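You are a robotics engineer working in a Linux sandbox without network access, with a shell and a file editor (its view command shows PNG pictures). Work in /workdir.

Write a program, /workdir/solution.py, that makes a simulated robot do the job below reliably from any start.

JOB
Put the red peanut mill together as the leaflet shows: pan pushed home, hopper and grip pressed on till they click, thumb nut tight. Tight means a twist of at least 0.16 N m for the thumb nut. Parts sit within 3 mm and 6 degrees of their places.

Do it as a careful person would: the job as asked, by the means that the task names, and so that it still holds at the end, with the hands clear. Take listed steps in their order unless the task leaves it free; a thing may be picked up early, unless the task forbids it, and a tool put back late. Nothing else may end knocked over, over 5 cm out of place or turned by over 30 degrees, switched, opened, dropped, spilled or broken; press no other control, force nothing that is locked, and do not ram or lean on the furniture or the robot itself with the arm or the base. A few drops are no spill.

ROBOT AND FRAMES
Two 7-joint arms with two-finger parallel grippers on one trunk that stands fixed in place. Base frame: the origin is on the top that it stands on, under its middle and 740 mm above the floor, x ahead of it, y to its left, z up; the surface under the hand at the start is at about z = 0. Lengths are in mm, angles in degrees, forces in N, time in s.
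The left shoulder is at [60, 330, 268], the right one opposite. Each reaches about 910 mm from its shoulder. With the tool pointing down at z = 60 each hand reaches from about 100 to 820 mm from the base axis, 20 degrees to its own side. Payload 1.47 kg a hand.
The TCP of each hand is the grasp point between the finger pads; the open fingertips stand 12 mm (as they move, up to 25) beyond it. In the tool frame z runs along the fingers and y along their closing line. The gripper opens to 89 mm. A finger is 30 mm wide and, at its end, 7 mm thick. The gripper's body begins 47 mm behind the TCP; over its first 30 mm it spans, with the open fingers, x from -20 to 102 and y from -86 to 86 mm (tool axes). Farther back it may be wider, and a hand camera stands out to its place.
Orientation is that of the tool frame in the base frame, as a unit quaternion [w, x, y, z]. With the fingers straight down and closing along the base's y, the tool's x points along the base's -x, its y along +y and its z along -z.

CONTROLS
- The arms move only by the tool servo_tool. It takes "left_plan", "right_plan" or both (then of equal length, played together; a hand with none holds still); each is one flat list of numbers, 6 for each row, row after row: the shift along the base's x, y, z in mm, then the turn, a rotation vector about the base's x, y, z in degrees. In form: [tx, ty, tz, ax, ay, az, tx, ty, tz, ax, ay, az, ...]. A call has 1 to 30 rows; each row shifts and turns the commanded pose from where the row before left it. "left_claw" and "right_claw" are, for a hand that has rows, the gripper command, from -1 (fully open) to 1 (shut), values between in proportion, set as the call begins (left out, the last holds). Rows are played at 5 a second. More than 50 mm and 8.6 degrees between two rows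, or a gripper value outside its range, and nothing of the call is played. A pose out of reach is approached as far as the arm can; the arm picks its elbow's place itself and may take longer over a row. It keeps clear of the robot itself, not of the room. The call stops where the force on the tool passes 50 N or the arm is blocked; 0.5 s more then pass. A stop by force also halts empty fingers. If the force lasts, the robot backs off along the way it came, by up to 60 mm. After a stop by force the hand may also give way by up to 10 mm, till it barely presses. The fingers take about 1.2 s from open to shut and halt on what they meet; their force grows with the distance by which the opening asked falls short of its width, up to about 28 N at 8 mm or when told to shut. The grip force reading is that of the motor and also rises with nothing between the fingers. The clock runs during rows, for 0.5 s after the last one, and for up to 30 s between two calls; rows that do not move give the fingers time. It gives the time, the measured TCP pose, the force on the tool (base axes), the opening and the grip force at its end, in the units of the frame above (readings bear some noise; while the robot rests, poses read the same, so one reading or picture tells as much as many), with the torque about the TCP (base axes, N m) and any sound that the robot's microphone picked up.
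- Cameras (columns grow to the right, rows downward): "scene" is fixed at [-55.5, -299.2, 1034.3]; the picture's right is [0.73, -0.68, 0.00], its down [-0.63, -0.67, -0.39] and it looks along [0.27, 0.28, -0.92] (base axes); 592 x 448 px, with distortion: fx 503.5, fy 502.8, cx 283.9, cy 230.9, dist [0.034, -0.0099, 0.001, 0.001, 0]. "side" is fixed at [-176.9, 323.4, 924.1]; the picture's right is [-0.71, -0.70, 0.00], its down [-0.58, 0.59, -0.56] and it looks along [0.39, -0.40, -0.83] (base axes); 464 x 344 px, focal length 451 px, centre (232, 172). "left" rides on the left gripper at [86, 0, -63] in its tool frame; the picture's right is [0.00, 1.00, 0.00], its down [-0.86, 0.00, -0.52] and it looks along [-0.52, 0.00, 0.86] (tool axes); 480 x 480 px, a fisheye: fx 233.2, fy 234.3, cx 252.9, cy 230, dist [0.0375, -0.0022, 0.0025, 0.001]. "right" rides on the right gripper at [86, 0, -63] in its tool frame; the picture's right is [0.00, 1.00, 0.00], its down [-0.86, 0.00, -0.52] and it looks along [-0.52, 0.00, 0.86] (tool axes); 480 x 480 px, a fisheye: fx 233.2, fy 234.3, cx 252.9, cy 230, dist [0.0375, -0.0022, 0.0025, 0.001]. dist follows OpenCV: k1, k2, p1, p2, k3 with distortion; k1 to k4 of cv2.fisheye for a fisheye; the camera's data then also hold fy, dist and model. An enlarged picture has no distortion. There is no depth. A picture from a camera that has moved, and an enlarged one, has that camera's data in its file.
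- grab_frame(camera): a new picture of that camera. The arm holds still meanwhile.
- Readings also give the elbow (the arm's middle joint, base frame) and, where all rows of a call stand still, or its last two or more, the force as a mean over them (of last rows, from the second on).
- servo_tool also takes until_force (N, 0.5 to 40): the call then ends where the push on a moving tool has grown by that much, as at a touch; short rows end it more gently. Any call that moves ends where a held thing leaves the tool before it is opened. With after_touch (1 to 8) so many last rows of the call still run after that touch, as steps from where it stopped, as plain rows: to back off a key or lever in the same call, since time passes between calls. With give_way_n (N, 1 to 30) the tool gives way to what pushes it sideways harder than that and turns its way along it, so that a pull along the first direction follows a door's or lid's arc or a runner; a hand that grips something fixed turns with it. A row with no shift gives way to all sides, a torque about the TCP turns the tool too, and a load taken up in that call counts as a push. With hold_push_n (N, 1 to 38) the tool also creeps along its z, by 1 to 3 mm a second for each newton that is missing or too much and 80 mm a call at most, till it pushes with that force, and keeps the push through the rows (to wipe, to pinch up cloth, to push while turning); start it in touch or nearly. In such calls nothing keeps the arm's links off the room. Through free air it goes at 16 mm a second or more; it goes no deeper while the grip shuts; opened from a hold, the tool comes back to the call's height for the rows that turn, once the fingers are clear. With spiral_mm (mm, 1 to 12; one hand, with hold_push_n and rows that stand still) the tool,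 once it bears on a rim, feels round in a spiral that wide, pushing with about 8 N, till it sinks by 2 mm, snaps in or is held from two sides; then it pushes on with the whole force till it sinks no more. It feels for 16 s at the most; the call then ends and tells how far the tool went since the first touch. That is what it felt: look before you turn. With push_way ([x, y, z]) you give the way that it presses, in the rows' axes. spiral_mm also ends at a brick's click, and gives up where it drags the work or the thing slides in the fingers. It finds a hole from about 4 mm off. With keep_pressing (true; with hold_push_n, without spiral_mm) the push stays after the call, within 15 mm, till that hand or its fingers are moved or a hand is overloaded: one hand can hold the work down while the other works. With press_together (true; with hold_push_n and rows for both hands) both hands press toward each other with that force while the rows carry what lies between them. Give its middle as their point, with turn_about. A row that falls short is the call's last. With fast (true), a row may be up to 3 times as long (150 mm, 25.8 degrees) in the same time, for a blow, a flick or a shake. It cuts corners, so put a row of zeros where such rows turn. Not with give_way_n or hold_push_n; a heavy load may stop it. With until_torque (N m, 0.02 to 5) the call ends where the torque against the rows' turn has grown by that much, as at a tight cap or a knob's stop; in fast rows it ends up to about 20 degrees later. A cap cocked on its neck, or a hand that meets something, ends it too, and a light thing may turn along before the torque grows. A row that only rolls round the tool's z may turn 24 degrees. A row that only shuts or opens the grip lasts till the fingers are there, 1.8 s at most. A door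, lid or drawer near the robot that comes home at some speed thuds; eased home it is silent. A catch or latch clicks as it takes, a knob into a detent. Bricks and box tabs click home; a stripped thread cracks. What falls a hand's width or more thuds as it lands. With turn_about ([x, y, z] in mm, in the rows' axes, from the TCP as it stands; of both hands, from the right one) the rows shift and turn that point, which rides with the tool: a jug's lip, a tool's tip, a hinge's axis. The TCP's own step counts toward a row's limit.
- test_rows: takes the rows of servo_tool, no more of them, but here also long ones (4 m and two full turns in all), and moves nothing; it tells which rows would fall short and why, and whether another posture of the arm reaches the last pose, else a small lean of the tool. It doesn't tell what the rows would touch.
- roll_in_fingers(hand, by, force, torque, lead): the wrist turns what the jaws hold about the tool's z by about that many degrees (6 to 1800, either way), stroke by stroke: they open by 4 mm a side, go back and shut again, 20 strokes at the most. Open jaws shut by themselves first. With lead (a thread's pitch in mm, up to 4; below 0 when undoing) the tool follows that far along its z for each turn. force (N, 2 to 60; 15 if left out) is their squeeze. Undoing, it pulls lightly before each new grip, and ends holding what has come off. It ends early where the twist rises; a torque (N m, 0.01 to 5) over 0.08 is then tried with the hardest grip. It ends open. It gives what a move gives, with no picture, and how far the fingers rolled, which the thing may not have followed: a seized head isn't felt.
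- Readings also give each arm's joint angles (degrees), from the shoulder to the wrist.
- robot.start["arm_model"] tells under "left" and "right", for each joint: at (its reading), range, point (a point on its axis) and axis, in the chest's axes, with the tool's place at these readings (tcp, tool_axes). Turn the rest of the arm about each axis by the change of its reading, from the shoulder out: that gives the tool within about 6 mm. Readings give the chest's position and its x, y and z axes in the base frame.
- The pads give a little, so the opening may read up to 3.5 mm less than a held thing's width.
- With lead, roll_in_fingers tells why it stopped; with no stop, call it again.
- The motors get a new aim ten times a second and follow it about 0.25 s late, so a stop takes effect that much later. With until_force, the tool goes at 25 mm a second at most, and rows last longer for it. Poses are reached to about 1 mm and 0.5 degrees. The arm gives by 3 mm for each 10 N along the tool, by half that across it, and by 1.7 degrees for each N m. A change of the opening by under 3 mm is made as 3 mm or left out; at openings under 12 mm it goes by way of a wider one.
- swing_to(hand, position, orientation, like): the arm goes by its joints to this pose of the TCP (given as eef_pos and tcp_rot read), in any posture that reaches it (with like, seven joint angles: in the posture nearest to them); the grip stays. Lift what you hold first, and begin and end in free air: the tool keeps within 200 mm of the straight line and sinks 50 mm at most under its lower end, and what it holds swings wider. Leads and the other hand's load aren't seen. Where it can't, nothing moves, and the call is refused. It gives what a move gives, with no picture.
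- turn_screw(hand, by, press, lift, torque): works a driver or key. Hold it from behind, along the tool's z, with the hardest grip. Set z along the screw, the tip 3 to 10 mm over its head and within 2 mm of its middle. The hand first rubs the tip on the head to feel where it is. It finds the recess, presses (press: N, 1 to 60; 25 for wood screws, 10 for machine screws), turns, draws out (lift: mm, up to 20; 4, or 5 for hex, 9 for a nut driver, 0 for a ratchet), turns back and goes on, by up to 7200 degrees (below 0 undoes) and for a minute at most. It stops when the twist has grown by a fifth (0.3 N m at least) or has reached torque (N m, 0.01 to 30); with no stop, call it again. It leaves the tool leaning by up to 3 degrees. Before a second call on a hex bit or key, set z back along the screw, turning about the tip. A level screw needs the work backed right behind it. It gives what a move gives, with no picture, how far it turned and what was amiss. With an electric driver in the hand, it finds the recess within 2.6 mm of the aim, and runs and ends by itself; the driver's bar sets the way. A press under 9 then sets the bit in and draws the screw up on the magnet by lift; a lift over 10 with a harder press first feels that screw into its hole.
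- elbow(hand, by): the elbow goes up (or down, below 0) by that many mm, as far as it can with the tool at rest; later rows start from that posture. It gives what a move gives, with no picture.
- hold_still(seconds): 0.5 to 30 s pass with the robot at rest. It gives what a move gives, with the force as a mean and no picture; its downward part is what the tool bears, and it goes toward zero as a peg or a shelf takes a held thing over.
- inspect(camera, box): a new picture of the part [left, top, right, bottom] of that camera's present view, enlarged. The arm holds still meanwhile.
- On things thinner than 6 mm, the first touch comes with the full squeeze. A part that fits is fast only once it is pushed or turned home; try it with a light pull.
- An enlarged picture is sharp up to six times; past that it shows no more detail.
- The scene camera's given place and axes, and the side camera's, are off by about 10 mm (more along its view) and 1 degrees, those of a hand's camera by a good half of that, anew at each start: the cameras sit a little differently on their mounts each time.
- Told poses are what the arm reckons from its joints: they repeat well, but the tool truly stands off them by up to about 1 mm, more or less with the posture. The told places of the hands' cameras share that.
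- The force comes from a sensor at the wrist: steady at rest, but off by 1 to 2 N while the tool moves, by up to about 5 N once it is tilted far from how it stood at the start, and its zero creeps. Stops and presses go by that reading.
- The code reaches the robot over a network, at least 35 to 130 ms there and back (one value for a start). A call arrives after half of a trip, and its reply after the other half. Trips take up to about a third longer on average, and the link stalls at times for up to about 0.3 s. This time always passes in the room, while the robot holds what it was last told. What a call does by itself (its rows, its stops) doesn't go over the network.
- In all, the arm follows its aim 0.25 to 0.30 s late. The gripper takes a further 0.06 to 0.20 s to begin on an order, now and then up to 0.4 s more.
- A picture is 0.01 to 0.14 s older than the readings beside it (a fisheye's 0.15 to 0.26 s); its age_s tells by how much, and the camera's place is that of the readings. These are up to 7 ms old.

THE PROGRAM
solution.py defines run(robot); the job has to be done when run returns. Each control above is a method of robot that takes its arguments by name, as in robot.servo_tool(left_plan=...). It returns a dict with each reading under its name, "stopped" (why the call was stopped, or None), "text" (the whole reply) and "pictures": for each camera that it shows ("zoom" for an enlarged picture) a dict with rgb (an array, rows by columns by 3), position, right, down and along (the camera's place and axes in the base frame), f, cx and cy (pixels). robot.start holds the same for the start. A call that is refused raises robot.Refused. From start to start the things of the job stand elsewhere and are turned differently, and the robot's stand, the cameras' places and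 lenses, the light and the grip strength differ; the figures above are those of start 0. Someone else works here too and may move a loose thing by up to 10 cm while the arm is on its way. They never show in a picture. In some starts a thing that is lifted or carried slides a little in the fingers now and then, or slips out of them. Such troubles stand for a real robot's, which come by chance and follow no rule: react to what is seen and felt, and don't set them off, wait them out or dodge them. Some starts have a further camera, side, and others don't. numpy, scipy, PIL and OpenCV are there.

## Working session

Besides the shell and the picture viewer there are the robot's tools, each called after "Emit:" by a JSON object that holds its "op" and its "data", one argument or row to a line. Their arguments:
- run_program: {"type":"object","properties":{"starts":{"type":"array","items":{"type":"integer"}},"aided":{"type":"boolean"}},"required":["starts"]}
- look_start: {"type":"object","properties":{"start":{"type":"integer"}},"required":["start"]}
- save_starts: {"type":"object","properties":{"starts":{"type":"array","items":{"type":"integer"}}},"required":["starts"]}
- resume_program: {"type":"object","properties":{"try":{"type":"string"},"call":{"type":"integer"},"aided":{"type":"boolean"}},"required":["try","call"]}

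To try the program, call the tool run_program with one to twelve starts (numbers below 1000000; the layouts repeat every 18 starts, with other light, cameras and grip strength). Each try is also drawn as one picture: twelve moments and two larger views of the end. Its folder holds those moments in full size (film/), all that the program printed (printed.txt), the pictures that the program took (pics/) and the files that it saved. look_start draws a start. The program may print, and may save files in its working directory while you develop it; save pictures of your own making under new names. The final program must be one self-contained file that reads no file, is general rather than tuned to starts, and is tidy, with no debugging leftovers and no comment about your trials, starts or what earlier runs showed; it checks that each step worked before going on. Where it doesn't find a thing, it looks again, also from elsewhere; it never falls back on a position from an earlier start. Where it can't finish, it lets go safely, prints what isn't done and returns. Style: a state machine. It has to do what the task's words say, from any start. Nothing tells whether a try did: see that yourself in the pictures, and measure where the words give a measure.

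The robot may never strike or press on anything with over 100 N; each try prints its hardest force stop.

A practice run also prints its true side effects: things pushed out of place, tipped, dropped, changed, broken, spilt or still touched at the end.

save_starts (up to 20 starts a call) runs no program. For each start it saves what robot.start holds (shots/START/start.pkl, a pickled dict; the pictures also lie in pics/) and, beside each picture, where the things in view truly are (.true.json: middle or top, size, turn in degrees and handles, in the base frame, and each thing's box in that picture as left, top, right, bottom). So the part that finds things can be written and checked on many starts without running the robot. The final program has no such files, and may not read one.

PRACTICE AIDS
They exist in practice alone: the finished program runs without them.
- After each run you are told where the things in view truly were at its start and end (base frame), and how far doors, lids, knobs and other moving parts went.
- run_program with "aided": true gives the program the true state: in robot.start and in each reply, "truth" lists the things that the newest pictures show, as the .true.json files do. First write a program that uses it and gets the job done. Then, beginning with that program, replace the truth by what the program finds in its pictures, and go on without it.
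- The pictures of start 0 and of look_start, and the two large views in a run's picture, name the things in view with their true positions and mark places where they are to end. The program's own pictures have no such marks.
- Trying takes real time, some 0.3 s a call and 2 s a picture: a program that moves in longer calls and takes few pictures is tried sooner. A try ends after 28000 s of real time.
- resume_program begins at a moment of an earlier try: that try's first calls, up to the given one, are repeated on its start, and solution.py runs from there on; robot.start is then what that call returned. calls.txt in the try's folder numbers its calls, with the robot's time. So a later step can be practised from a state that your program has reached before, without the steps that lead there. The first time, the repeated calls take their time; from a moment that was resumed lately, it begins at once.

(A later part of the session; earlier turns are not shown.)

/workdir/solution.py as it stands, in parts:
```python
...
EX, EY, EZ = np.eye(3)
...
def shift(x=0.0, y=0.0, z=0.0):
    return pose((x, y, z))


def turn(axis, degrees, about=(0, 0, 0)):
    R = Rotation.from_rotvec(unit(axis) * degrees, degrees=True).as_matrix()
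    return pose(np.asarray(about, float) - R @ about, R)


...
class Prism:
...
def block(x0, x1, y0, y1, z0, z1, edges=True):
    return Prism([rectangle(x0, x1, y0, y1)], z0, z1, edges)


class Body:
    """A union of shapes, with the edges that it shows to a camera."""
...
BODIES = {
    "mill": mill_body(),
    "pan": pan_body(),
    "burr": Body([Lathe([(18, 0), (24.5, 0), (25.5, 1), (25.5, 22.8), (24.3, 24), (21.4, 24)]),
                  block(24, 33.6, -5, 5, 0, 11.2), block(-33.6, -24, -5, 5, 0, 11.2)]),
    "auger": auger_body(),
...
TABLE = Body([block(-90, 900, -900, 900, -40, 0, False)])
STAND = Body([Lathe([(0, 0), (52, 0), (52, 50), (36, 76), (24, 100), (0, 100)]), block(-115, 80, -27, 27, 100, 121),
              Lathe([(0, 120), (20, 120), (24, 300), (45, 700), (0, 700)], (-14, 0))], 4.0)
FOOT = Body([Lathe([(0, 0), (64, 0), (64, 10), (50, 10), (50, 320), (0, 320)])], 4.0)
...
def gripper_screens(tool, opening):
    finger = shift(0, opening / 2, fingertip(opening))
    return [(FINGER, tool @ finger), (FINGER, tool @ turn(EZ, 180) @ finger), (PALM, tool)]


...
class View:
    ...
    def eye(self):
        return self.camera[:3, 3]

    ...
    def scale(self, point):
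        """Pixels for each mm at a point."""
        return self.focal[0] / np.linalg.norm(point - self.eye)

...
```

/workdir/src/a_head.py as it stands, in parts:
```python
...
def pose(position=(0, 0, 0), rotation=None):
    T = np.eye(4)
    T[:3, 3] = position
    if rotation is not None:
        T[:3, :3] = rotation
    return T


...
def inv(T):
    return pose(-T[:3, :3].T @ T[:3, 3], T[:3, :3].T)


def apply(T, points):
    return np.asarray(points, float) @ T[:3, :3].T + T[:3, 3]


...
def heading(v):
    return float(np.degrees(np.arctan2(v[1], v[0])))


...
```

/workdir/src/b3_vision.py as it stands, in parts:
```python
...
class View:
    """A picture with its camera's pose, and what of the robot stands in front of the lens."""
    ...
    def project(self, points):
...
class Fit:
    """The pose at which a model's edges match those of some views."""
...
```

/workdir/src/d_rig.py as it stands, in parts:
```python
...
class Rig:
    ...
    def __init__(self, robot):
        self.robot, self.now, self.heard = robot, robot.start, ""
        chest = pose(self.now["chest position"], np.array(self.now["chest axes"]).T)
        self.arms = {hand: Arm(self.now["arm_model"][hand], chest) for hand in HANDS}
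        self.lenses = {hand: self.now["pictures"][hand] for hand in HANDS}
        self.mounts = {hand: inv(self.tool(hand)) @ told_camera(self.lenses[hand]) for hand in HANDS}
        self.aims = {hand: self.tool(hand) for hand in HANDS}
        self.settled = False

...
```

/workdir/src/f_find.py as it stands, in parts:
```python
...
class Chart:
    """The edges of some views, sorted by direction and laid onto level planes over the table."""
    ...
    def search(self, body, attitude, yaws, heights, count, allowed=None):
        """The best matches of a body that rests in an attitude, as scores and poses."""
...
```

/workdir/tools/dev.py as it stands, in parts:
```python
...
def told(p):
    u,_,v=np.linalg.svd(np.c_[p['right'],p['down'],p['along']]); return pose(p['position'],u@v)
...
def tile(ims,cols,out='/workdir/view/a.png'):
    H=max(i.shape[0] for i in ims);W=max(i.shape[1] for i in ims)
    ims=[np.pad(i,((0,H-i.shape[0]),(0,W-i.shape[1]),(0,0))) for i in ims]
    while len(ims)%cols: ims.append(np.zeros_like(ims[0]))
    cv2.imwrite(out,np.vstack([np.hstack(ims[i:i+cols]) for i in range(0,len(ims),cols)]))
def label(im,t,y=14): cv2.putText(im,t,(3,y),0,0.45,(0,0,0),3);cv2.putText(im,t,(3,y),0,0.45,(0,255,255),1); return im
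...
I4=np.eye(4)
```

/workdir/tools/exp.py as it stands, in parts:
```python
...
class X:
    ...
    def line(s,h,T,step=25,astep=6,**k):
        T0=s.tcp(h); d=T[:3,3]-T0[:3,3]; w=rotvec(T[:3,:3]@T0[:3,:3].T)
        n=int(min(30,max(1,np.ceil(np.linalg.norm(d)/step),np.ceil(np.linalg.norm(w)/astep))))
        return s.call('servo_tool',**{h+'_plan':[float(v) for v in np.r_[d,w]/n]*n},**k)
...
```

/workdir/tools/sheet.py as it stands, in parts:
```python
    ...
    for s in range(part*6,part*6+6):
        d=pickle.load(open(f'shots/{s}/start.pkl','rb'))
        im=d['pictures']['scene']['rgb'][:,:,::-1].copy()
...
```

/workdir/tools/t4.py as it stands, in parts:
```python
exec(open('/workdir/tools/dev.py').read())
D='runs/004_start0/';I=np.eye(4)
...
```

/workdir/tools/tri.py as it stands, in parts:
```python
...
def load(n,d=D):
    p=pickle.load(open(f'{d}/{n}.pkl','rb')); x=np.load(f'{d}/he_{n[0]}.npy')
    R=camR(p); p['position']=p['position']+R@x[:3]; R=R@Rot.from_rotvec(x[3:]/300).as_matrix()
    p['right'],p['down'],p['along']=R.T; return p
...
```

View /workdir/view/a.png

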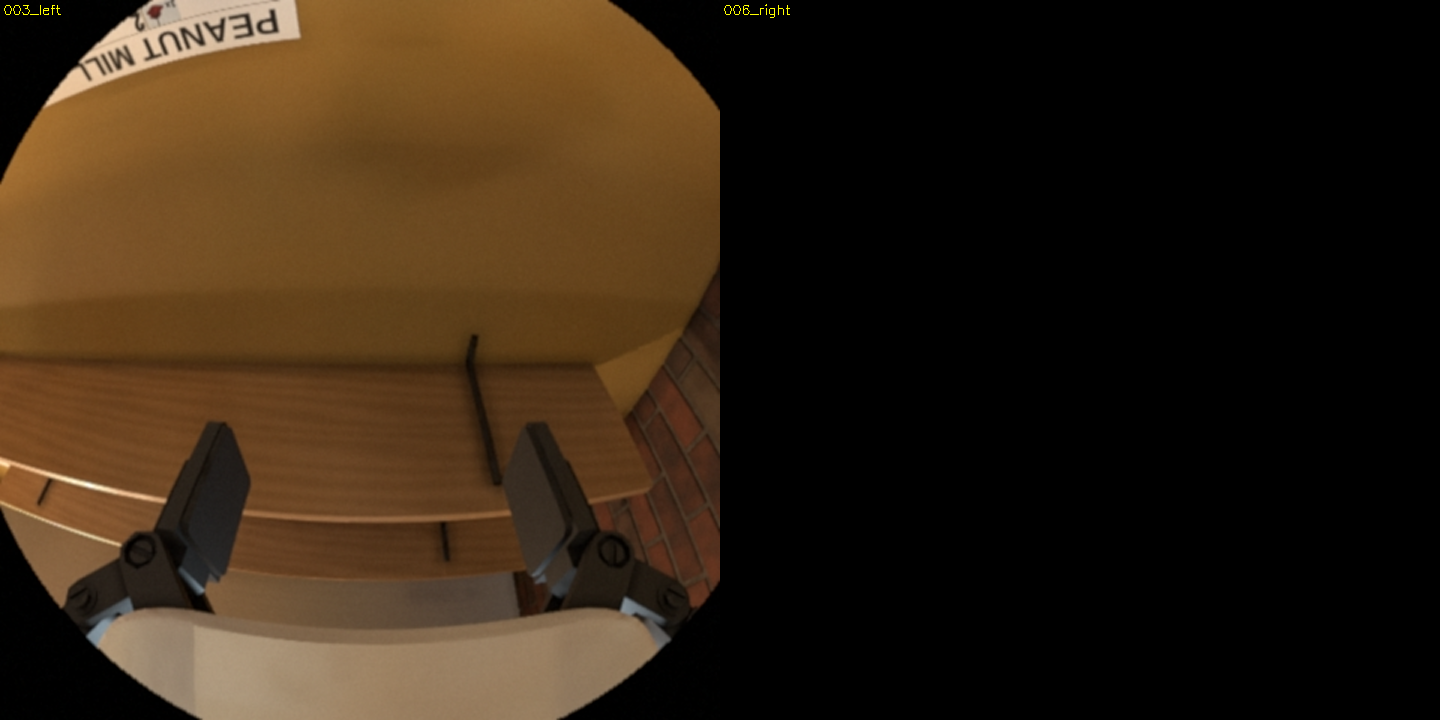

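```bash
cd /workdir && cat > /tmp/a.py <<'E'
exec(open('/workdir/tools/dev.py').read())
def ortho(v,x0,x1,y0,y1,c=2.5):
    X,Y=np.meshgrid(np.arange(x1,x0,-c),np.arange(y1,y0,-c),indexing='ij')
    uv=v.project(np.c_[X.ravel(),Y.ravel(),0*X.ravel()]).reshape(*X.shape,2).astype(np.float32)
    im=cv2.remap((255*(v.rgb[:,:,::-1]/255.)**(1/1.5)).astype(np.uint8),uv,None,cv2.INTER_LINEAR)
    for x in range(int(np.ceil(x0/100))*100,x1,100): 
        cv2.line(im,(0,int((x1-x)/c)),(im.shape[1],int((x1-x)/c)),(255,255,0),1); cv2.putText(im,str(x),(0,int((x1-x)/c)-2),0,.35,(255,255,255))
    for y in range(int(np.ceil(y0/100))*100,y1,100): 
        cv2.line(im,(int((y1-y)/c),0),(int((y1-y)/c),im.shape[0]),(255,255,0),1); cv2.putText(im,str(y),(int((y1-y)/c)+2,im.shape[0]-4),0,.35,(255,255,255))
    return im
ims=[]
for s in range(18):
    st=pickle.load(open(f'shots/{s}/start.pkl','rb')); p=st['pictures']['left']
    th={t['name']:t for c in ('scene','left','right') for t in json.load(open(f'shots/{s}/pics/000_{c}.true.json'))['things']}
    L=th['mill leaflet']
    ims.append(label(ortho(View(p,told(p)),250,850,300,1050),f"{s} leaflet {L['centre'][:2]} {L['yaw']}"))
tile(ims,5)
E
python3 /tmp/a.py
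```

```text
(no output)
```

View /workdir/view/a.png

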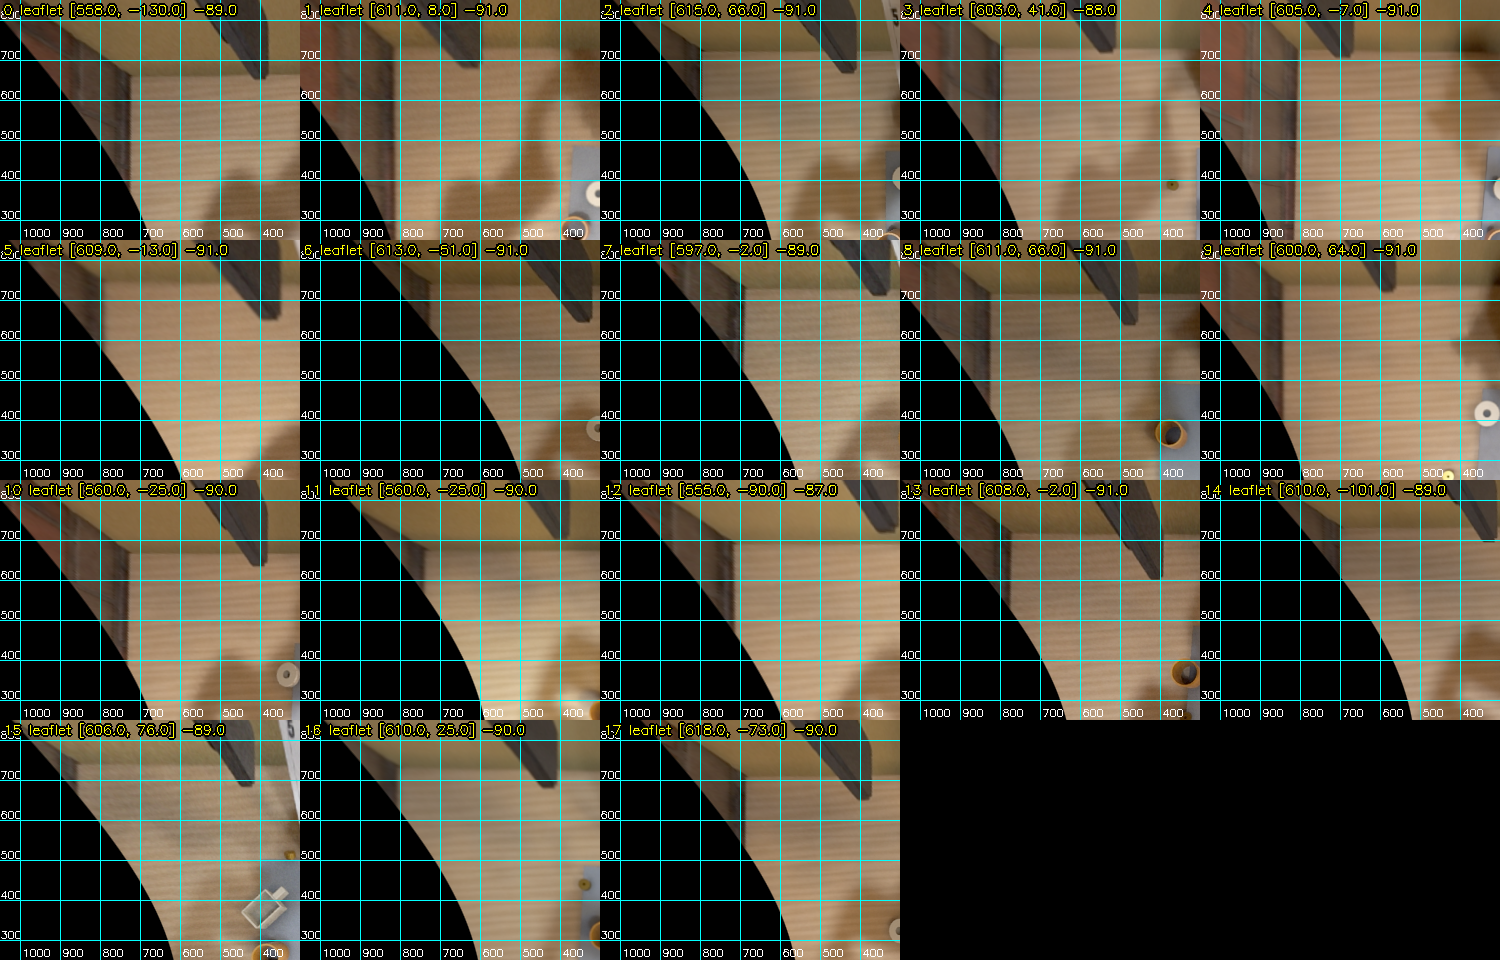

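```bash
cd /workdir && sed -i "s/p=st\['pictures'\]\['left'\]/p=st['pictures']['right']/; s/250,850,300,1050/50,850,-1150,-400/" /tmp/a.py && python3 /tmp/a.py
```

```text
(no output)
```

View /workdir/view/a.png

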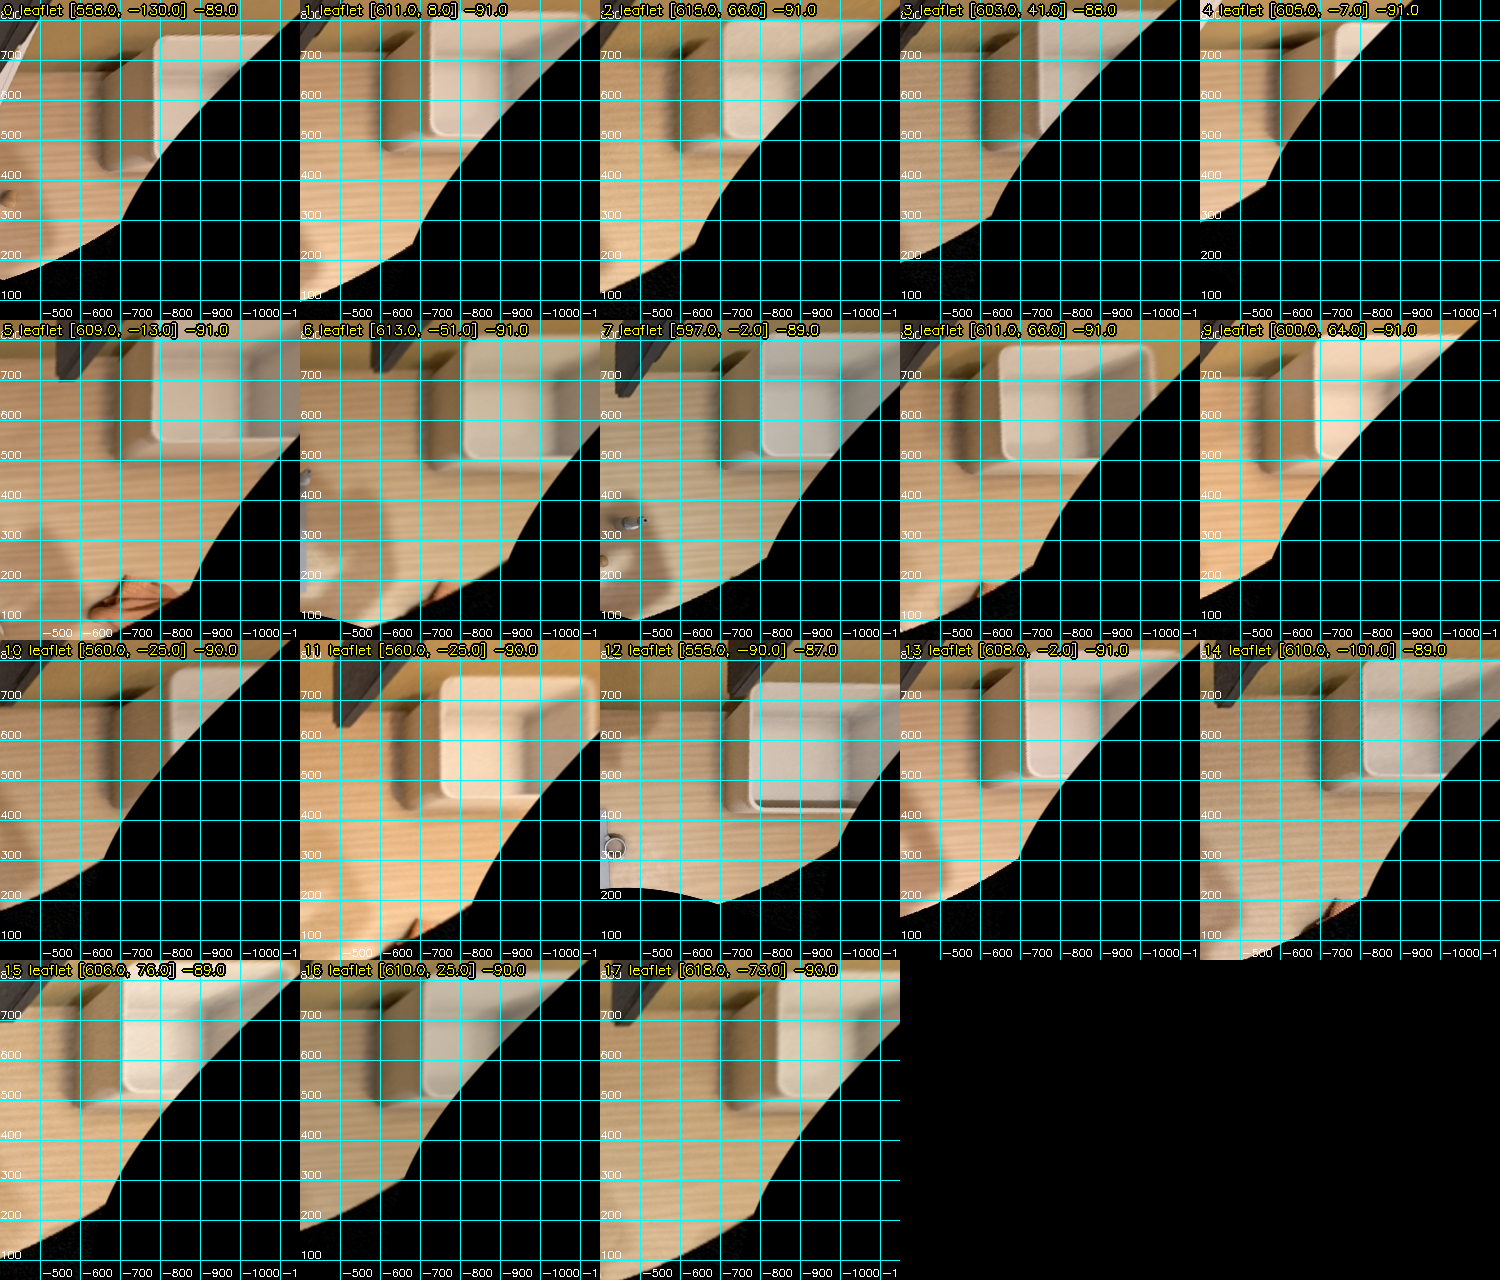

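```bash
cd /workdir
cat > src/g_world.py <<'E'


# ---------------------------------------------------------------- what is known of the bench

UPRIGHT = np.eye(4)
FIXTURES = [(TABLE, UPRIGHT), (STAND, UPRIGHT), (FOOT, shift(60, 330)), (FOOT, shift(60, -330)),
            (Body([block(-600, 900, 690, 1200, 0, 1200, False)]), UPRIGHT)]
BACK_WALL = Body([block(193, 400, -1200, 1200, 0, 1200, False), block(-35, 400, -1200, 1200, 600, 1200, False)])
CLUTTER = Body([block(100, 900, 570, 1200, 0, 130, False), block(100, 900, -1200, -570, 0, 130, False)])
UNSEEN = [(Body([block(100, 900, -900, 900, 0, 110, False)]), UPRIGHT), (BACK_WALL, shift(450)),
          (Body([Prism([[(440, 0), (900, 0), (900, 270), (586, 270)]], -900, 900, False)]), turn(EX, 90))]


class World:
    def __init__(self):
        self.mill = self.board = self.leaflet = None
        self.loose = {}
        self.seats = {"mill": np.eye(4)}

    def assembly(self, without=None):
        """The mill and what is on it, in the mill's frame."""
        return [(BODIES[name], seat) for name, seat in self.seats.items() if name != without]

    def mounted(self, without=None):
        return [(body, self.mill @ seat) for body, seat in self.assembly(without)]

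    def furniture(self):
        if self.board is None or self.leaflet is None:
            return FIXTURES + UNSEEN
        return FIXTURES + [(BODIES["board"], self.board), (BODIES["fittings"], self.board),
                           (CLUTTER, shift(y=self.board[1, 3])), (BODIES["leaflet"], self.leaflet),
                           (BACK_WALL, self.leaflet @ turn(EX, -90))]

    def things(self, *without):
        """Everything that the arms have to keep clear of."""
        things = self.furniture() + [(BODIES[name], at) for name, at in self.loose.items() if name not in without]
        if self.mill is None:
            return things + [(UNSEEN[0][0], shift(z=65))]
        return things + [(BODIES[name], self.mill @ seat) for name, seat in self.seats.items() if name not in without]
E
cat src/*.py tools/harness0.py > solution.py
cat >> tools/dev.py <<'E'
NAMES={'peanut mill':'mill','catch pan':'pan','ring burr':'burr','auger':'auger','hopper cover':'cover','crank':'crank','hopper':'hopper','thumb nut':'nut','crank grip':'grip','mill leaflet':'leaflet','mill board':'board'}
def truth(s):
    return {NAMES[t['name']]:t for f in glob.glob(f'/workdir/shots/{s}/pics/000_*.true.json') for t in json.load(open(f))['things'] if t['name'] in NAMES}
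def survey(s):
    f=sorted(glob.glob(f'/workdir/runs/*_start{s}/survey.pkl'))[-1]; d=pickle.load(open(f,'rb'))
    d['views']=[View({'rgb':rgb,'f':fo[0],'fy':fo[1],'cx':m[0],'cy':m[1]},T@d['mounts'][h],gripper_screens(T,88.8)) for h,T,rgb,fo,m in d['shots']]
    return d
E
cat > /tmp/a.py <<'E'
exec(open('/workdir/tools/dev.py').read())
d=survey(int(sys.argv[1]))
tile([cv2.resize(v.rgb[:,:,::-1],(480,480)) for v in d['views']],4); print([v.rgb.shape for v in d['views']],[v.scale(np.array([*v.eye[:2],0])) for v in d['views']])
E
python3 /tmp/a.py 12
```

```text
[(480, 480, 3), (480, 480, 3), (480, 480, 3), (480, 480, 3), (480, 480, 3), (480, 480, 3), (480, 480, 3), (480, 480, 3)] [np.float64(0.7711091132435374), np.float64(0.7727720361792895), np.float64(0.7766515583623278), np.float64(0.7721815174824583), np.float64(0.7637367872256323), np.float64(0.7627246147400468), np.float64(0.7601840540841782), np.float64(0.7604415654935468)]
```

View /workdir/view/a.png

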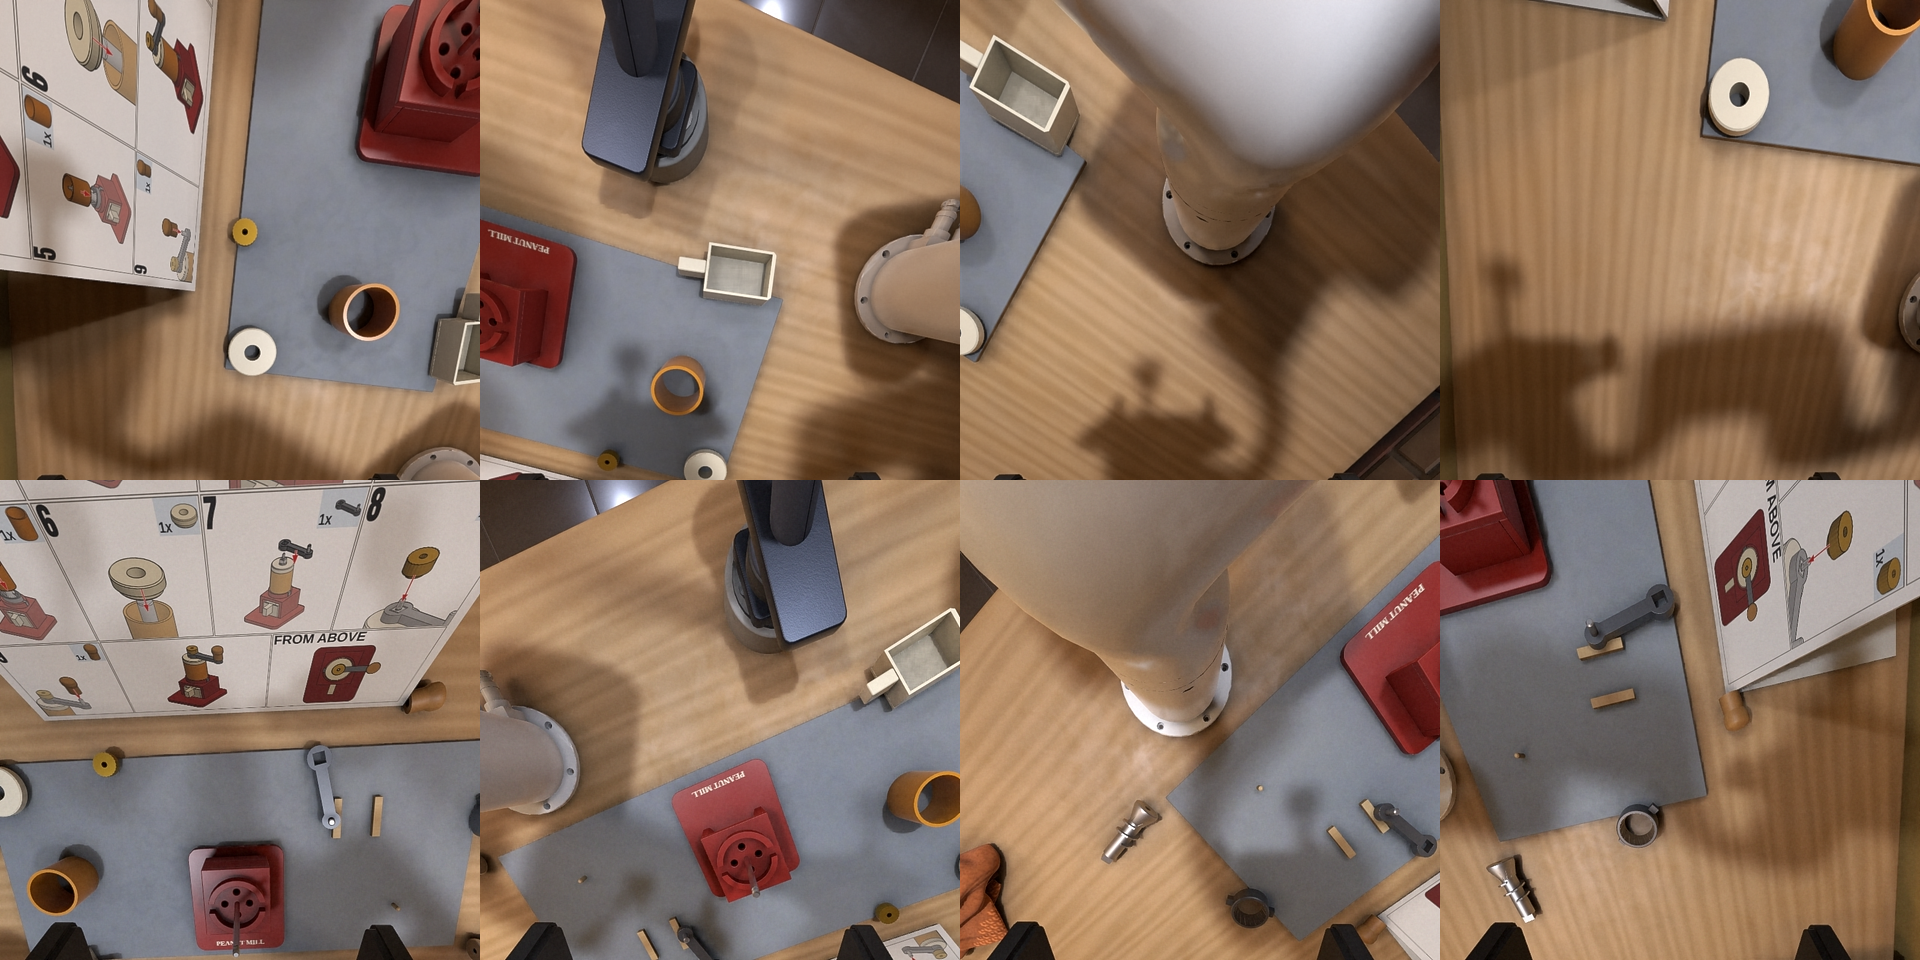

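Emit:
{"op": "run_program", "data": {
  "starts": [11]
}}

```text
start 11: the program ran to its end; ended at 85 s after 60 calls; force stops 0; side effects: none; picture: runs/021_start11/film.png
truly, at the start (base frame, mm): peanut mill middle [233.0, -43.0, 90.0], turned 152.0 degrees; catch pan middle [392.0, 188.0, 26.0], turned 127.0 degrees; ring burr middle [257.0, -340.0, 19.0], turned -174.0 degrees; auger middle [262.0, -173.0, 54.0], turned 101.0 degrees; hopper cover middle [188.0, 240.0, 17.0], turned 0.0 degrees; crank middle [123.0, -187.0, 19.0], turned 2.0 degrees; hopper middle [283.0, 271.0, 36.0], turned -27.0 degrees; thumb nut middle [235.0, 171.0, 16.0], turned 102.0 degrees; crank grip middle [433.0, -262.0, 19.0], turned 16.0 degrees; mill leaflet middle [560.0, -25.0, 133.0], turned -90.0 degrees; mill board middle [285.0, -25.0, 12.0], turned -90.0 degrees
truly, at the end (base frame, mm): peanut mill middle [233.0, -43.0, 90.0], turned 152.0 degrees; catch pan middle [392.0, 188.0, 26.0], turned 127.0 degrees; ring burr middle [257.0, -340.0, 19.0], turned -174.0 degrees; auger middle [262.0, -173.0, 54.0], turned 101.0 degrees; hopper cover middle [188.0, 240.0, 17.0], turned 0.0 degrees; crank middle [123.0, -187.0, 19.0], turned 2.0 degrees; hopper middle [283.0, 271.0, 36.0], turned -27.0 degrees; thumb nut middle [235.0, 171.0, 16.0], turned 102.0 degrees; crank grip middle [433.0, -262.0, 19.0], turned 16.0 degrees
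sweep 8 25.099315881729126
mill [0.51, 0.51, 0.52, 0.52]
[227.57 -44.45   8.  ] 151.93271003307066 27.394959688186646
   POSTURE OFF 36 [ 67. -21.  -4. 135.   0.  63. -35.] [63.5, -21.0, -1.5, 135.0, 1.5, 63.4, -36.2]
left calibrated [0.57, 0.55, 0.54, 0.54] 0.28 [224.18 -60.79   8.03]
   POSTURE OFF 54 [ 43. -10. -12. 118.  18.  89.  49.] [38.7, -10.0, -7.8, 117.2, 18.1, 89.6, 48.4]
right calibrated [0.57, 0.52, 0.58, 0.53] 0.4 [222.72 -61.82   8.  ]
[232.15 -44.18   8.  ] 151.86754473078537 65.18450021743774
board [0.63, 0.46, 0.45] 0.52
leaflet [0.32, 0.32, 0.31] 0.12
board [284.71 -24.5    0.  ] -89.90195774198584 leaflet [ 367.31 -121.77    0.  ] 0.13571684867134287 66.89154934883118
```

```bash
cd /workdir && cat > /tmp/b.py <<'E'
exec(open('/workdir/tools/dev.py').read())
def find_leaflet(chart,views,board,others):
    def beyond(poses):
        return np.abs(apply(inv(board), poses[:, :3, 3])[:, 1] - 190) < 70
    body=Body([Prism([[(0,0),(2,0),(62,109),(60,110)]],-210,210)],6.0)
    m=chart.search(body, turn(EX,90), np.arange(-6,6.1,0.5),[0],4,beyond)
    fits=[Fit([(BODIES['leaflet'],I4)],at,views,(4,6,0.01,.01,.01,.7),others,play=2) for _,at in m]
    return m,fits
for s in map(int,sys.argv[1:]):
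    d=survey(s); tr=truth(s); t=time.time()
    chart=Chart(d['views']); m,fits=find_leaflet(chart,d['views'],d['board'],[(BODIES['mill'],d['mill'])])
    print(s,tr['leaflet']['centre'],tr['leaflet']['yaw'],round(time.time()-t,1))
    for (sc,at),f in zip(m,fits): print('   ',round(sc,2),round(f.score,2),apply(f.pose,(96.5,0,0))[:2]-tr['leaflet']['centre'][:2],round(heading(f.pose[:3,0])-90-tr['leaflet']['yaw'],1))
E
python3 /tmp/b.py 0 1 2 3 4 5 6 7 8 > /tmp/o1 & python3 /tmp/b.py 9 10 11 12 13 14 15 16 17 > /tmp/o2; wait; cat /tmp/o1 /tmp/o2
```

```text
0 [558.0, -130.0, 133.0] -89.0 3.3
    0.69 0.47 [-25.96   0.99] -2.3
    0.69 0.46 [-26.25  -9.9 ] -2.3
    0.66 0.37 [ 75.42 -18.06] -0.1
    0.64 0.45 [-25.48  22.71] -2.3
1 [611.0, 8.0, 133.0] -91.0 3.0
    0.59 0.14 [-27.63 -16.86] -0.9
    0.54 0.08 [-25.65  31.32] -0.5
    0.54 0.07 [-29.21 -55.93] -1.1
    0.53 0.07 [-29.96 -66.3 ] -0.1
2 [615.0, 66.0, 133.0] -91.0 2.5
    0.59 0.17 [-23.42 -13.09] 1.5
    0.59 0.27 [-39.1  -36.35] 0.9
    0.56 0.13 [-23.44  13.07] 1.5
    0.53 0.26 [-38.3   48.04] 0.8
3 [603.0, 41.0, 133.0] -88.0 2.6
    0.66 0.36 [-28.67 -22.14] -2.0
    0.66 0.35 [-28.82  -2.08] -2.1
    0.62 0.29 [-28.75  13.09] -2.1
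    0.59 0.25 [-28.76  41.22] -2.1
4 [605.0, -7.0, 133.0] -91.0 1.9
    0.62 0.18 [-33.87 -16.4 ] -0.3
    0.61 0.13 [-35.48 -22.75] -0.4
    0.57 0.16 [-34.23  19.69] -1.0
    0.57 0.13 [-22.3   51.39] 0.9
5 [609.0, -13.0, 133.0] -91.0 3.3
    0.6 0.34 [-31.97 -13.5 ] 1.4
    0.6 0.23 [-31.7  -31.34] 1.5
    0.58 0.23 [-31.6  -48.88] 1.5
    0.57 0.22 [-31.56 -53.33] 1.5
6 [613.0, -51.0, 133.0] -91.0 2.0
    0.61 0.24 [-26.67   0.82] 0.5
    0.57 0.24 [-25.96   1.51] -0.2
    0.53 0.14 [-26.88  20.67] 1.1
    0.52 0.11 [-26.7   50.52] 0.7
7 [597.0, -2.0, 133.0] -89.0 1.4
    0.63 0.36 [-35.42 -17.73] 0.6
    0.62 0.31 [-35.15 -26.7 ] 0.6
    0.62 0.38 [-36.05  -0.32] 0.6
    0.59 0.36 [-36.57  20.23] 0.6
8 [611.0, 66.0, 133.0] -91.0 1.7
    0.7 0.34 [-28.35 -11.61] -0.1
    0.68 0.3 [-28.62 -20.96] -0.1
    0.65 0.37 [-27.88  12.4 ] -0.1
    0.65 0.34 [-29.45 -66.6 ] -0.1
9 [600.0, 64.0, 133.0] -91.0 3.1
    0.57 0.1 [-33.66 -27.41] 0.5
    0.56 0.11 [-21.17  -7.19] -0.8
    0.49 0.07 [-16.36  37.86] 0.3
    0.46 0.13 [-32.6   81.45] 0.7
10 [560.0, -25.0, 133.0] -90.0 3.2
    0.64 0.38 [-27.95  -6.31] -1.7
    0.63 0.32 [-28.79 -34.86] -1.6
    0.62 0.38 [-27.78   3.7 ] -1.7
    0.61 0.24 [ 74.69 -22.31] 0.4
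11 [560.0, -25.0, 133.0] -90.0 2.0
    0.6 0.43 [-33.75 -15.15] 0.1
    0.59 0.38 [-33.73 -27.28] 0.1
    0.59 0.23 [71.26 -1.55] -0.1
    0.58 0.14 [71.58 20.49] -0.6
12 [555.0, -90.0, 133.0] -87.0 2.7
    0.64 0.19 [-31.05  -8.3 ] -0.9
    0.63 0.17 [-18.49 -35.23] -1.1
    0.63 0.31 [75.24 -5.26] -0.5
    0.62 0.2 [-19.26 -12.85] -1.1
13 [608.0, -2.0, 133.0] -91.0 1.8
    0.64 0.21 [-35.04  -9.59] 0.0
    0.64 0.21 [-34.32   3.74] 0.0
    0.63 0.16 [-34.02  21.71] 0.1
    0.6 0.11 [-24.69  42.7 ] 1.1
14 [610.0, -101.0, 133.0] -89.0 3.0
    0.66 0.32 [-22.11 -21.81] -0.6
    0.66 0.47 [-22.19   0.25] -0.6
    0.65 0.34 [-21.95 -46.08] -0.6
    0.62 0.38 [-22.33  10.26] -0.5
15 [606.0, 76.0, 133.0] -89.0 1.2
    0.63 0.37 [-20.88  -8.97] -1.6
    0.63 0.3 [-21.16 -42.34] -1.6
    0.6 0.36 [-21.32 -57.09] -1.6
    0.59 0.29 [ -21.81 -101.88] -1.6
16 [610.0, 25.0, 133.0] -90.0 1.7
    0.57 0.3 [-36.32 -10.81] -1.8
    0.56 0.24 [-37.16 -39.76] -1.8
    0.53 0.21 [-37.3  -53.35] -1.8
    0.53 0.22 [-35.33  15.3 ] -1.8
17 [618.0, -73.0, 133.0] -90.0 2.0
    0.64 0.25 [-34.63 -11.4 ] 1.6
    0.63 0.19 [-34.45 -17.77] 1.6
    0.58 0.23 [-35.22  13.43] 1.7
    0.54 0.21 [-35.95  43.75] 1.6
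```

```bash
cd /workdir && sed -i 's/- 190) < 70/- 183) < 32/; s/\[0\],4,beyond/[0],5,beyond/; s/(4,6,0.01/(2,6,0.01/' /tmp/b.py && sed -i 's/    for (sc,at),f in zip(m,fits): print/    for (sc,at),f in sorted(zip(m,fits),key=lambda r:-r[1].score)[:2]: print/' /tmp/b.py; python3 /tmp/b.py 0 1 2 3 4 5 6 7 8 > /tmp/o1 & python3 /tmp/b.py 9 10 11 12 13 14 15 16 17 > /tmp/o2; wait; cat /tmp/o1 /tmp/o2
```

```text
0 [558.0, -130.0, 133.0] -89.0 2.4
    0.43 0.16 [ -18.28 -177.04] 2.5
    0.43 0.16 [ -13.61 -247.67] 4.1
1 [611.0, 8.0, 133.0] -91.0 2.2
    0.59 0.14 [-27.62 -16.87] -0.9
    0.52 0.08 [-25.79  44.01] -0.5
2 [615.0, 66.0, 133.0] -91.0 2.5
    0.59 0.16 [-24.46 -12.92] 1.5
    0.53 0.16 [-26.5   57.89] -0.0
3 [603.0, 41.0, 133.0] -88.0 3.0
    0.29 0.34 [  4.19 -30.84] 0.3
    0.33 0.25 [   5.36 -141.97] -0.3
4 [605.0, -7.0, 133.0] -91.0 1.6
    0.62 0.14 [-25.66 -14.72] -0.7
    0.56 0.11 [-22.63  64.55] 1.1
5 [609.0, -13.0, 133.0] -91.0 2.4
    0.28 0.32 [   1.11 -139.12] 0.6
    0.26 0.29 [  3.8 208.6] 0.6
6 [613.0, -51.0, 133.0] -91.0 2.9
    0.57 0.24 [-25.17   1.54] -0.2
    0.61 0.22 [-23.95   0.76] 0.2
7 [597.0, -2.0, 133.0] -89.0 1.7
    0.62 0.21 [-23.42   0.98] 0.2
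    0.63 0.17 [-27.83 -17.74] -1.3
8 [611.0, 66.0, 133.0] -91.0 2.8
    0.3 0.25 [   0.5 -138.2] 0.3
    0.35 0.19 [ -22.89 -316.53] 3.4
9 [600.0, 64.0, 133.0] -91.0 2.2
    0.56 0.08 [-23.96 -10.58] -0.3
    0.57 0.07 [-25.22 -22.61] 0.3
10 [560.0, -25.0, 133.0] -90.0 2.0
    0.58 0.3 [-28.4  -56.05] -1.6
    0.54 0.29 [-28.55 -82.03] -1.5
11 [560.0, -25.0, 133.0] -90.0 1.6
    0.6 0.18 [-20.98  -3.43] -0.2
    0.52 0.15 [-24.09  47.94] 0.4
12 [555.0, -90.0, 133.0] -87.0 2.7
    0.64 0.23 [-19.8  -10.83] -1.3
    0.62 0.2 [-19.2  -12.57] -0.9
13 [608.0, -2.0, 133.0] -91.0 2.6
    0.64 0.22 [-24.55   1.62] 0.7
    0.64 0.14 [-25.82  -7.17] 0.1
14 [610.0, -101.0, 133.0] -89.0 2.2
    0.32 0.4 [   2.3 -141.1] -0.3
    0.3 0.3 [   5.55 -124.64] 0.6
15 [606.0, 76.0, 133.0] -89.0 1.7
    0.29 0.38 [-0.08 85.03] 0.1
    0.28 0.37 [   3.13 -112.49] -0.3
16 [610.0, 25.0, 133.0] -90.0 2.9
    0.39 0.14 [ -21.23 -217.52] 1.7
    0.39 0.14 [ -22.56 -181.35] 1.6
17 [618.0, -73.0, 133.0] -90.0 2.9
    0.58 0.3 [-28.58  -0.34] -0.2
    0.54 0.12 [-27.64  46.39] -0.9
```

```bash
cd /workdir && cat > /tmp/b.py <<'E'
exec(open('/workdir/tools/dev.py').read())
def find_leaflet(chart,views,board,others):
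    def beyond(poses):
        ends=np.array([apply(inv(board)@at,[(0,-210,0),(0,210,0)])[:,1] for at in poses])
        return (ends.min(1)>152)&(ends.min(1)<230)
    body=Body([block(-1,1,-210,210,0,2)],4.0)
    m=chart.search(body, UPRIGHT, np.arange(-6,6.1,0.5),[0],3,beyond)
    m=[(s,at@shift(y=y)) for s,at in m for y in (-20,0,20)]
    fits=[Fit([(BODIES['leaflet'],I4)],at@turn(EX,90),views,(2,7,0.01,.01,.01,.5),others,play=2) for _,at in m]
    return m,fits
for s in map(int,sys.argv[1:]):
    d=survey(s); tr=truth(s); t=time.time()
    chart=Chart(d['views']); m,fits=find_leaflet(chart,d['views'],d['board'],[(BODIES['mill'],d['mill'])])
    print(s,tr['leaflet']['centre'],tr['leaflet']['yaw'],round(time.time()-t,1))
    for (sc,at),f in sorted(zip(m,fits),key=lambda r:-r[1].score)[:4]: print('   ',round(sc,2),round(f.score,2),apply(f.pose,(96.5,0,0))[:2]-tr['leaflet']['centre'][:2],round(heading(f.pose[:3,0])-90-tr['leaflet']['yaw'],1), apply(at,(96.5,0,0))[:2]-tr['leaflet']['centre'][:2])
E
python3 /tmp/b.py 0 1 2 3 4 5 6 7 8 > /tmp/o1 & python3 /tmp/b.py 9 10 11 12 13 14 15 16 17 > /tmp/o2; wait; cat /tmp/o1 /tmp/o2
```

```text
0 [558.0, -130.0, 133.0] -89.0 3.6
    0.78 0.68 [0.18 0.39] -0.2 [ 0.49 -2.32]
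    0.69 0.48 [   1.18 -108.09] -0.4 [   0.67 -111.16]
    0.78 0.42 [  0.37 -17.42] -0.2 [  0.83 -22.31]
    0.69 0.41 [  0.72 -66.07] -0.4 [  0.32 -71.16]
1 [611.0, 8.0, 133.0] -91.0 3.3
    0.82 0.74 [-0.09  0.01] -0.4 [-1.06 -8.52]
    0.82 0.73 [0.03 0.22] -0.4 [-0.53 -0.53]
    0.78 0.5 [-0.75 -3.8 ] -0.4 [ -0.17 -11.69]
    0.82 0.48 [0.13 8.76] -0.3 [-0.53 11.47]
2 [615.0, 66.0, 133.0] -91.0 3.1
    0.83 0.75 [ 1.4  -0.48] 0.3 [ 1.5  13.16]
    0.83 0.75 [ 1.36 -0.86] 0.3 [ 1.32 -6.84]
    0.79 0.47 [  1.4  -11.31] 0.3 [  1.67 -14.84]
    0.79 0.43 [ 1.97 60.7 ] 0.2 [ 1.83 62.31]
3 [603.0, 41.0, 133.0] -88.0 2.2
    0.82 0.76 [ 1.74 -0.9 ] 0.1 [1.44 0.37]
    0.77 0.44 [  2.29 -11.98] 0.2 [  2.54 -14.81]
    0.82 0.43 [  1.62 -12.39] 0.1 [  2.14 -19.62]
    0.78 0.36 [-1.06 59.13] 0.1 [-1.26 62.36]
4 [605.0, -7.0, 133.0] -91.0 2.0
    0.85 0.73 [ 1.35 -0.79] 0.0 [ 1.49 -0.68]
    0.85 0.45 [1.53 9.31] 0.0 [ 1.83 19.31]
    0.85 0.44 [  1.11 -10.7 ] 0.1 [  1.14 -20.68]
    0.8 0.44 [  0.83 -10.6 ] -0.0 [ -0.01 -15.53]
5 [609.0, -13.0, 133.0] -91.0 3.0
    0.81 0.72 [1.84 0.65] 0.5 [1.5  4.16]
    0.77 0.48 [ 1.9  -3.75] 0.6 [  1.5 -11. ]
    0.81 0.43 [ 1.77 -8.51] 0.5 [  1.32 -15.84]
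    0.81 0.36 [ 2.07 30.88] 0.5 [ 1.67 24.16]
6 [613.0, -51.0, 133.0] -91.0 2.7
    0.78 0.73 [ 2.27 -0.93] -0.1 [  1.83 -12.69]
    0.83 0.72 [ 2.51 -0.78] -0.1 [ 3.14 -4.68]
    0.83 0.45 [2.76 8.37] -0.1 [ 3.49 15.32]
    0.67 0.44 [   0.26 -109.05] -0.1 [  -0.17 -108.69]
7 [597.0, -2.0, 133.0] -89.0 1.9
    0.85 0.76 [ 1.8  -0.11] -0.0 [ 1.83 -8.31]
    0.85 0.69 [1.59 0.74] 0.1 [ 1.49 11.68]
    0.8 0.47 [ 1.69 10.71] -0.0 [ 1.83 21.69]
    0.77 0.41 [  2.28 -15.73] 0.0 [  2.94 -21.48]
8 [611.0, 66.0, 133.0] -91.0 2.3
    0.83 0.67 [0.93 1.32] 0.0 [ 1.14 -5.68]
    0.83 0.55 [1.16 5.31] -0.0 [ 1.49 14.32]
    0.7 0.37 [  -0.27 -104.1 ] 0.1 [ -0.51 -93.68]
    0.83 0.34 [ 1.61 35.58] 0.0 [ 1.83 34.31]
9 [600.0, 64.0, 133.0] -91.0 3.6
    0.8 0.72 [2.33 0.23] 0.1 [ 2.49 -3.68]
    0.81 0.72 [2.26 0.18] 0.1 [ 2.14 -5.68]
    0.81 0.43 [2.44 6.29] 0.1 [ 2.49 14.32]
    0.8 0.43 [2.52 6.36] 0.1 [ 2.83 16.31]
10 [560.0, -25.0, 133.0] -90.0 3.2
    0.78 0.62 [-0.1   0.93] 0.2 [ 0.5 -3. ]
    0.78 0.38 [-0.09  9.53] 0.1 [ 0.5 17. ]
    0.64 0.35 [   0.28 -108.02] 0.2 [   0.5 -107. ]
    0.78 0.31 [-0.12 30.87] 0.1 [ 0.5 37. ]
11 [560.0, -25.0, 133.0] -90.0 3.3
    0.77 0.71 [0.68 0.43] 0.1 [  0.5 -11. ]
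    0.74 0.62 [0.63 2.69] 0.1 [ 0.5 -7. ]
    0.77 0.62 [0.64 3.11] 0.1 [0.5 9. ]
    0.77 0.39 [ 0.63 27.79] 0.1 [ 0.5 29. ]
12 [555.0, -90.0, 133.0] -87.0 2.1
    0.75 0.56 [1.65 3.1 ] -0.3 [1.37 9.05]
    0.75 0.56 [1.48 3.06] -0.3 [0.54 8.19]
    0.74 0.43 [  4.45 -63.6 ] -0.3 [  4.41 -54.92]
    0.75 0.42 [ 2.23 -7.39] -0.3 [  2.41 -10.92]
13 [608.0, -2.0, 133.0] -91.0 1.9
    0.84 0.71 [0.93 0.48] 0.2 [0.49 2.32]
    0.8 0.48 [ 1.58 10.75] 0.3 [ 2.5 16. ]
    0.84 0.47 [ 1.22 11.46] 0.2 [ 0.83 22.31]
    0.79 0.45 [  0.95 -11.16] 0.2 [  0.67 -12.84]
14 [610.0, -101.0, 133.0] -89.0 2.0
    0.85 0.71 [1.03 1.16] -0.2 [0.49 0.68]
    0.85 0.69 [1.09 1.09] -0.2 [ 0.83 -3.31]
    0.85 0.53 [ 0.62 10.49] -0.2 [ 0.14 20.68]
    0.85 0.52 [0.76 9.17] -0.1 [ 0.49 16.68]
15 [606.0, 76.0, 133.0] -89.0 2.8
    0.82 0.65 [ 0.67 -1.47] -0.2 [  0.83 -14.31]
    0.82 0.65 [ 0.8  -1.01] -0.2 [ 0.83 -2.31]
    0.82 0.65 [ 0.69 -0.84] -0.2 [0.49 5.68]
    0.82 0.48 [0.51 8.48] -0.1 [ 0.49 17.68]
16 [610.0, 25.0, 133.0] -90.0 1.9
    0.81 0.71 [ 0.29 -0.  ] -0.1 [0.5 3. ]
    0.81 0.45 [ 0.23 10.39] -0.1 [ 0.5 23. ]
    0.75 0.41 [ 0.26 -9.53] -0.1 [  0.5 -15. ]
    0.81 0.41 [ 0.26 -9.62] -0.1 [  0.5 -17. ]
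17 [618.0, -73.0, 133.0] -90.0 2.5
    0.85 0.71 [ 2.11 -0.87] -0.2 [ 2.5 -7. ]
    0.73 0.5 [   2.1  -109.75] -0.2 [   2.5 -113. ]
    0.85 0.42 [2.17 8.99] -0.2 [ 2.5 13. ]
    0.73 0.42 [  2.14 -94.23] -0.2 [  2.5 -93. ]
```

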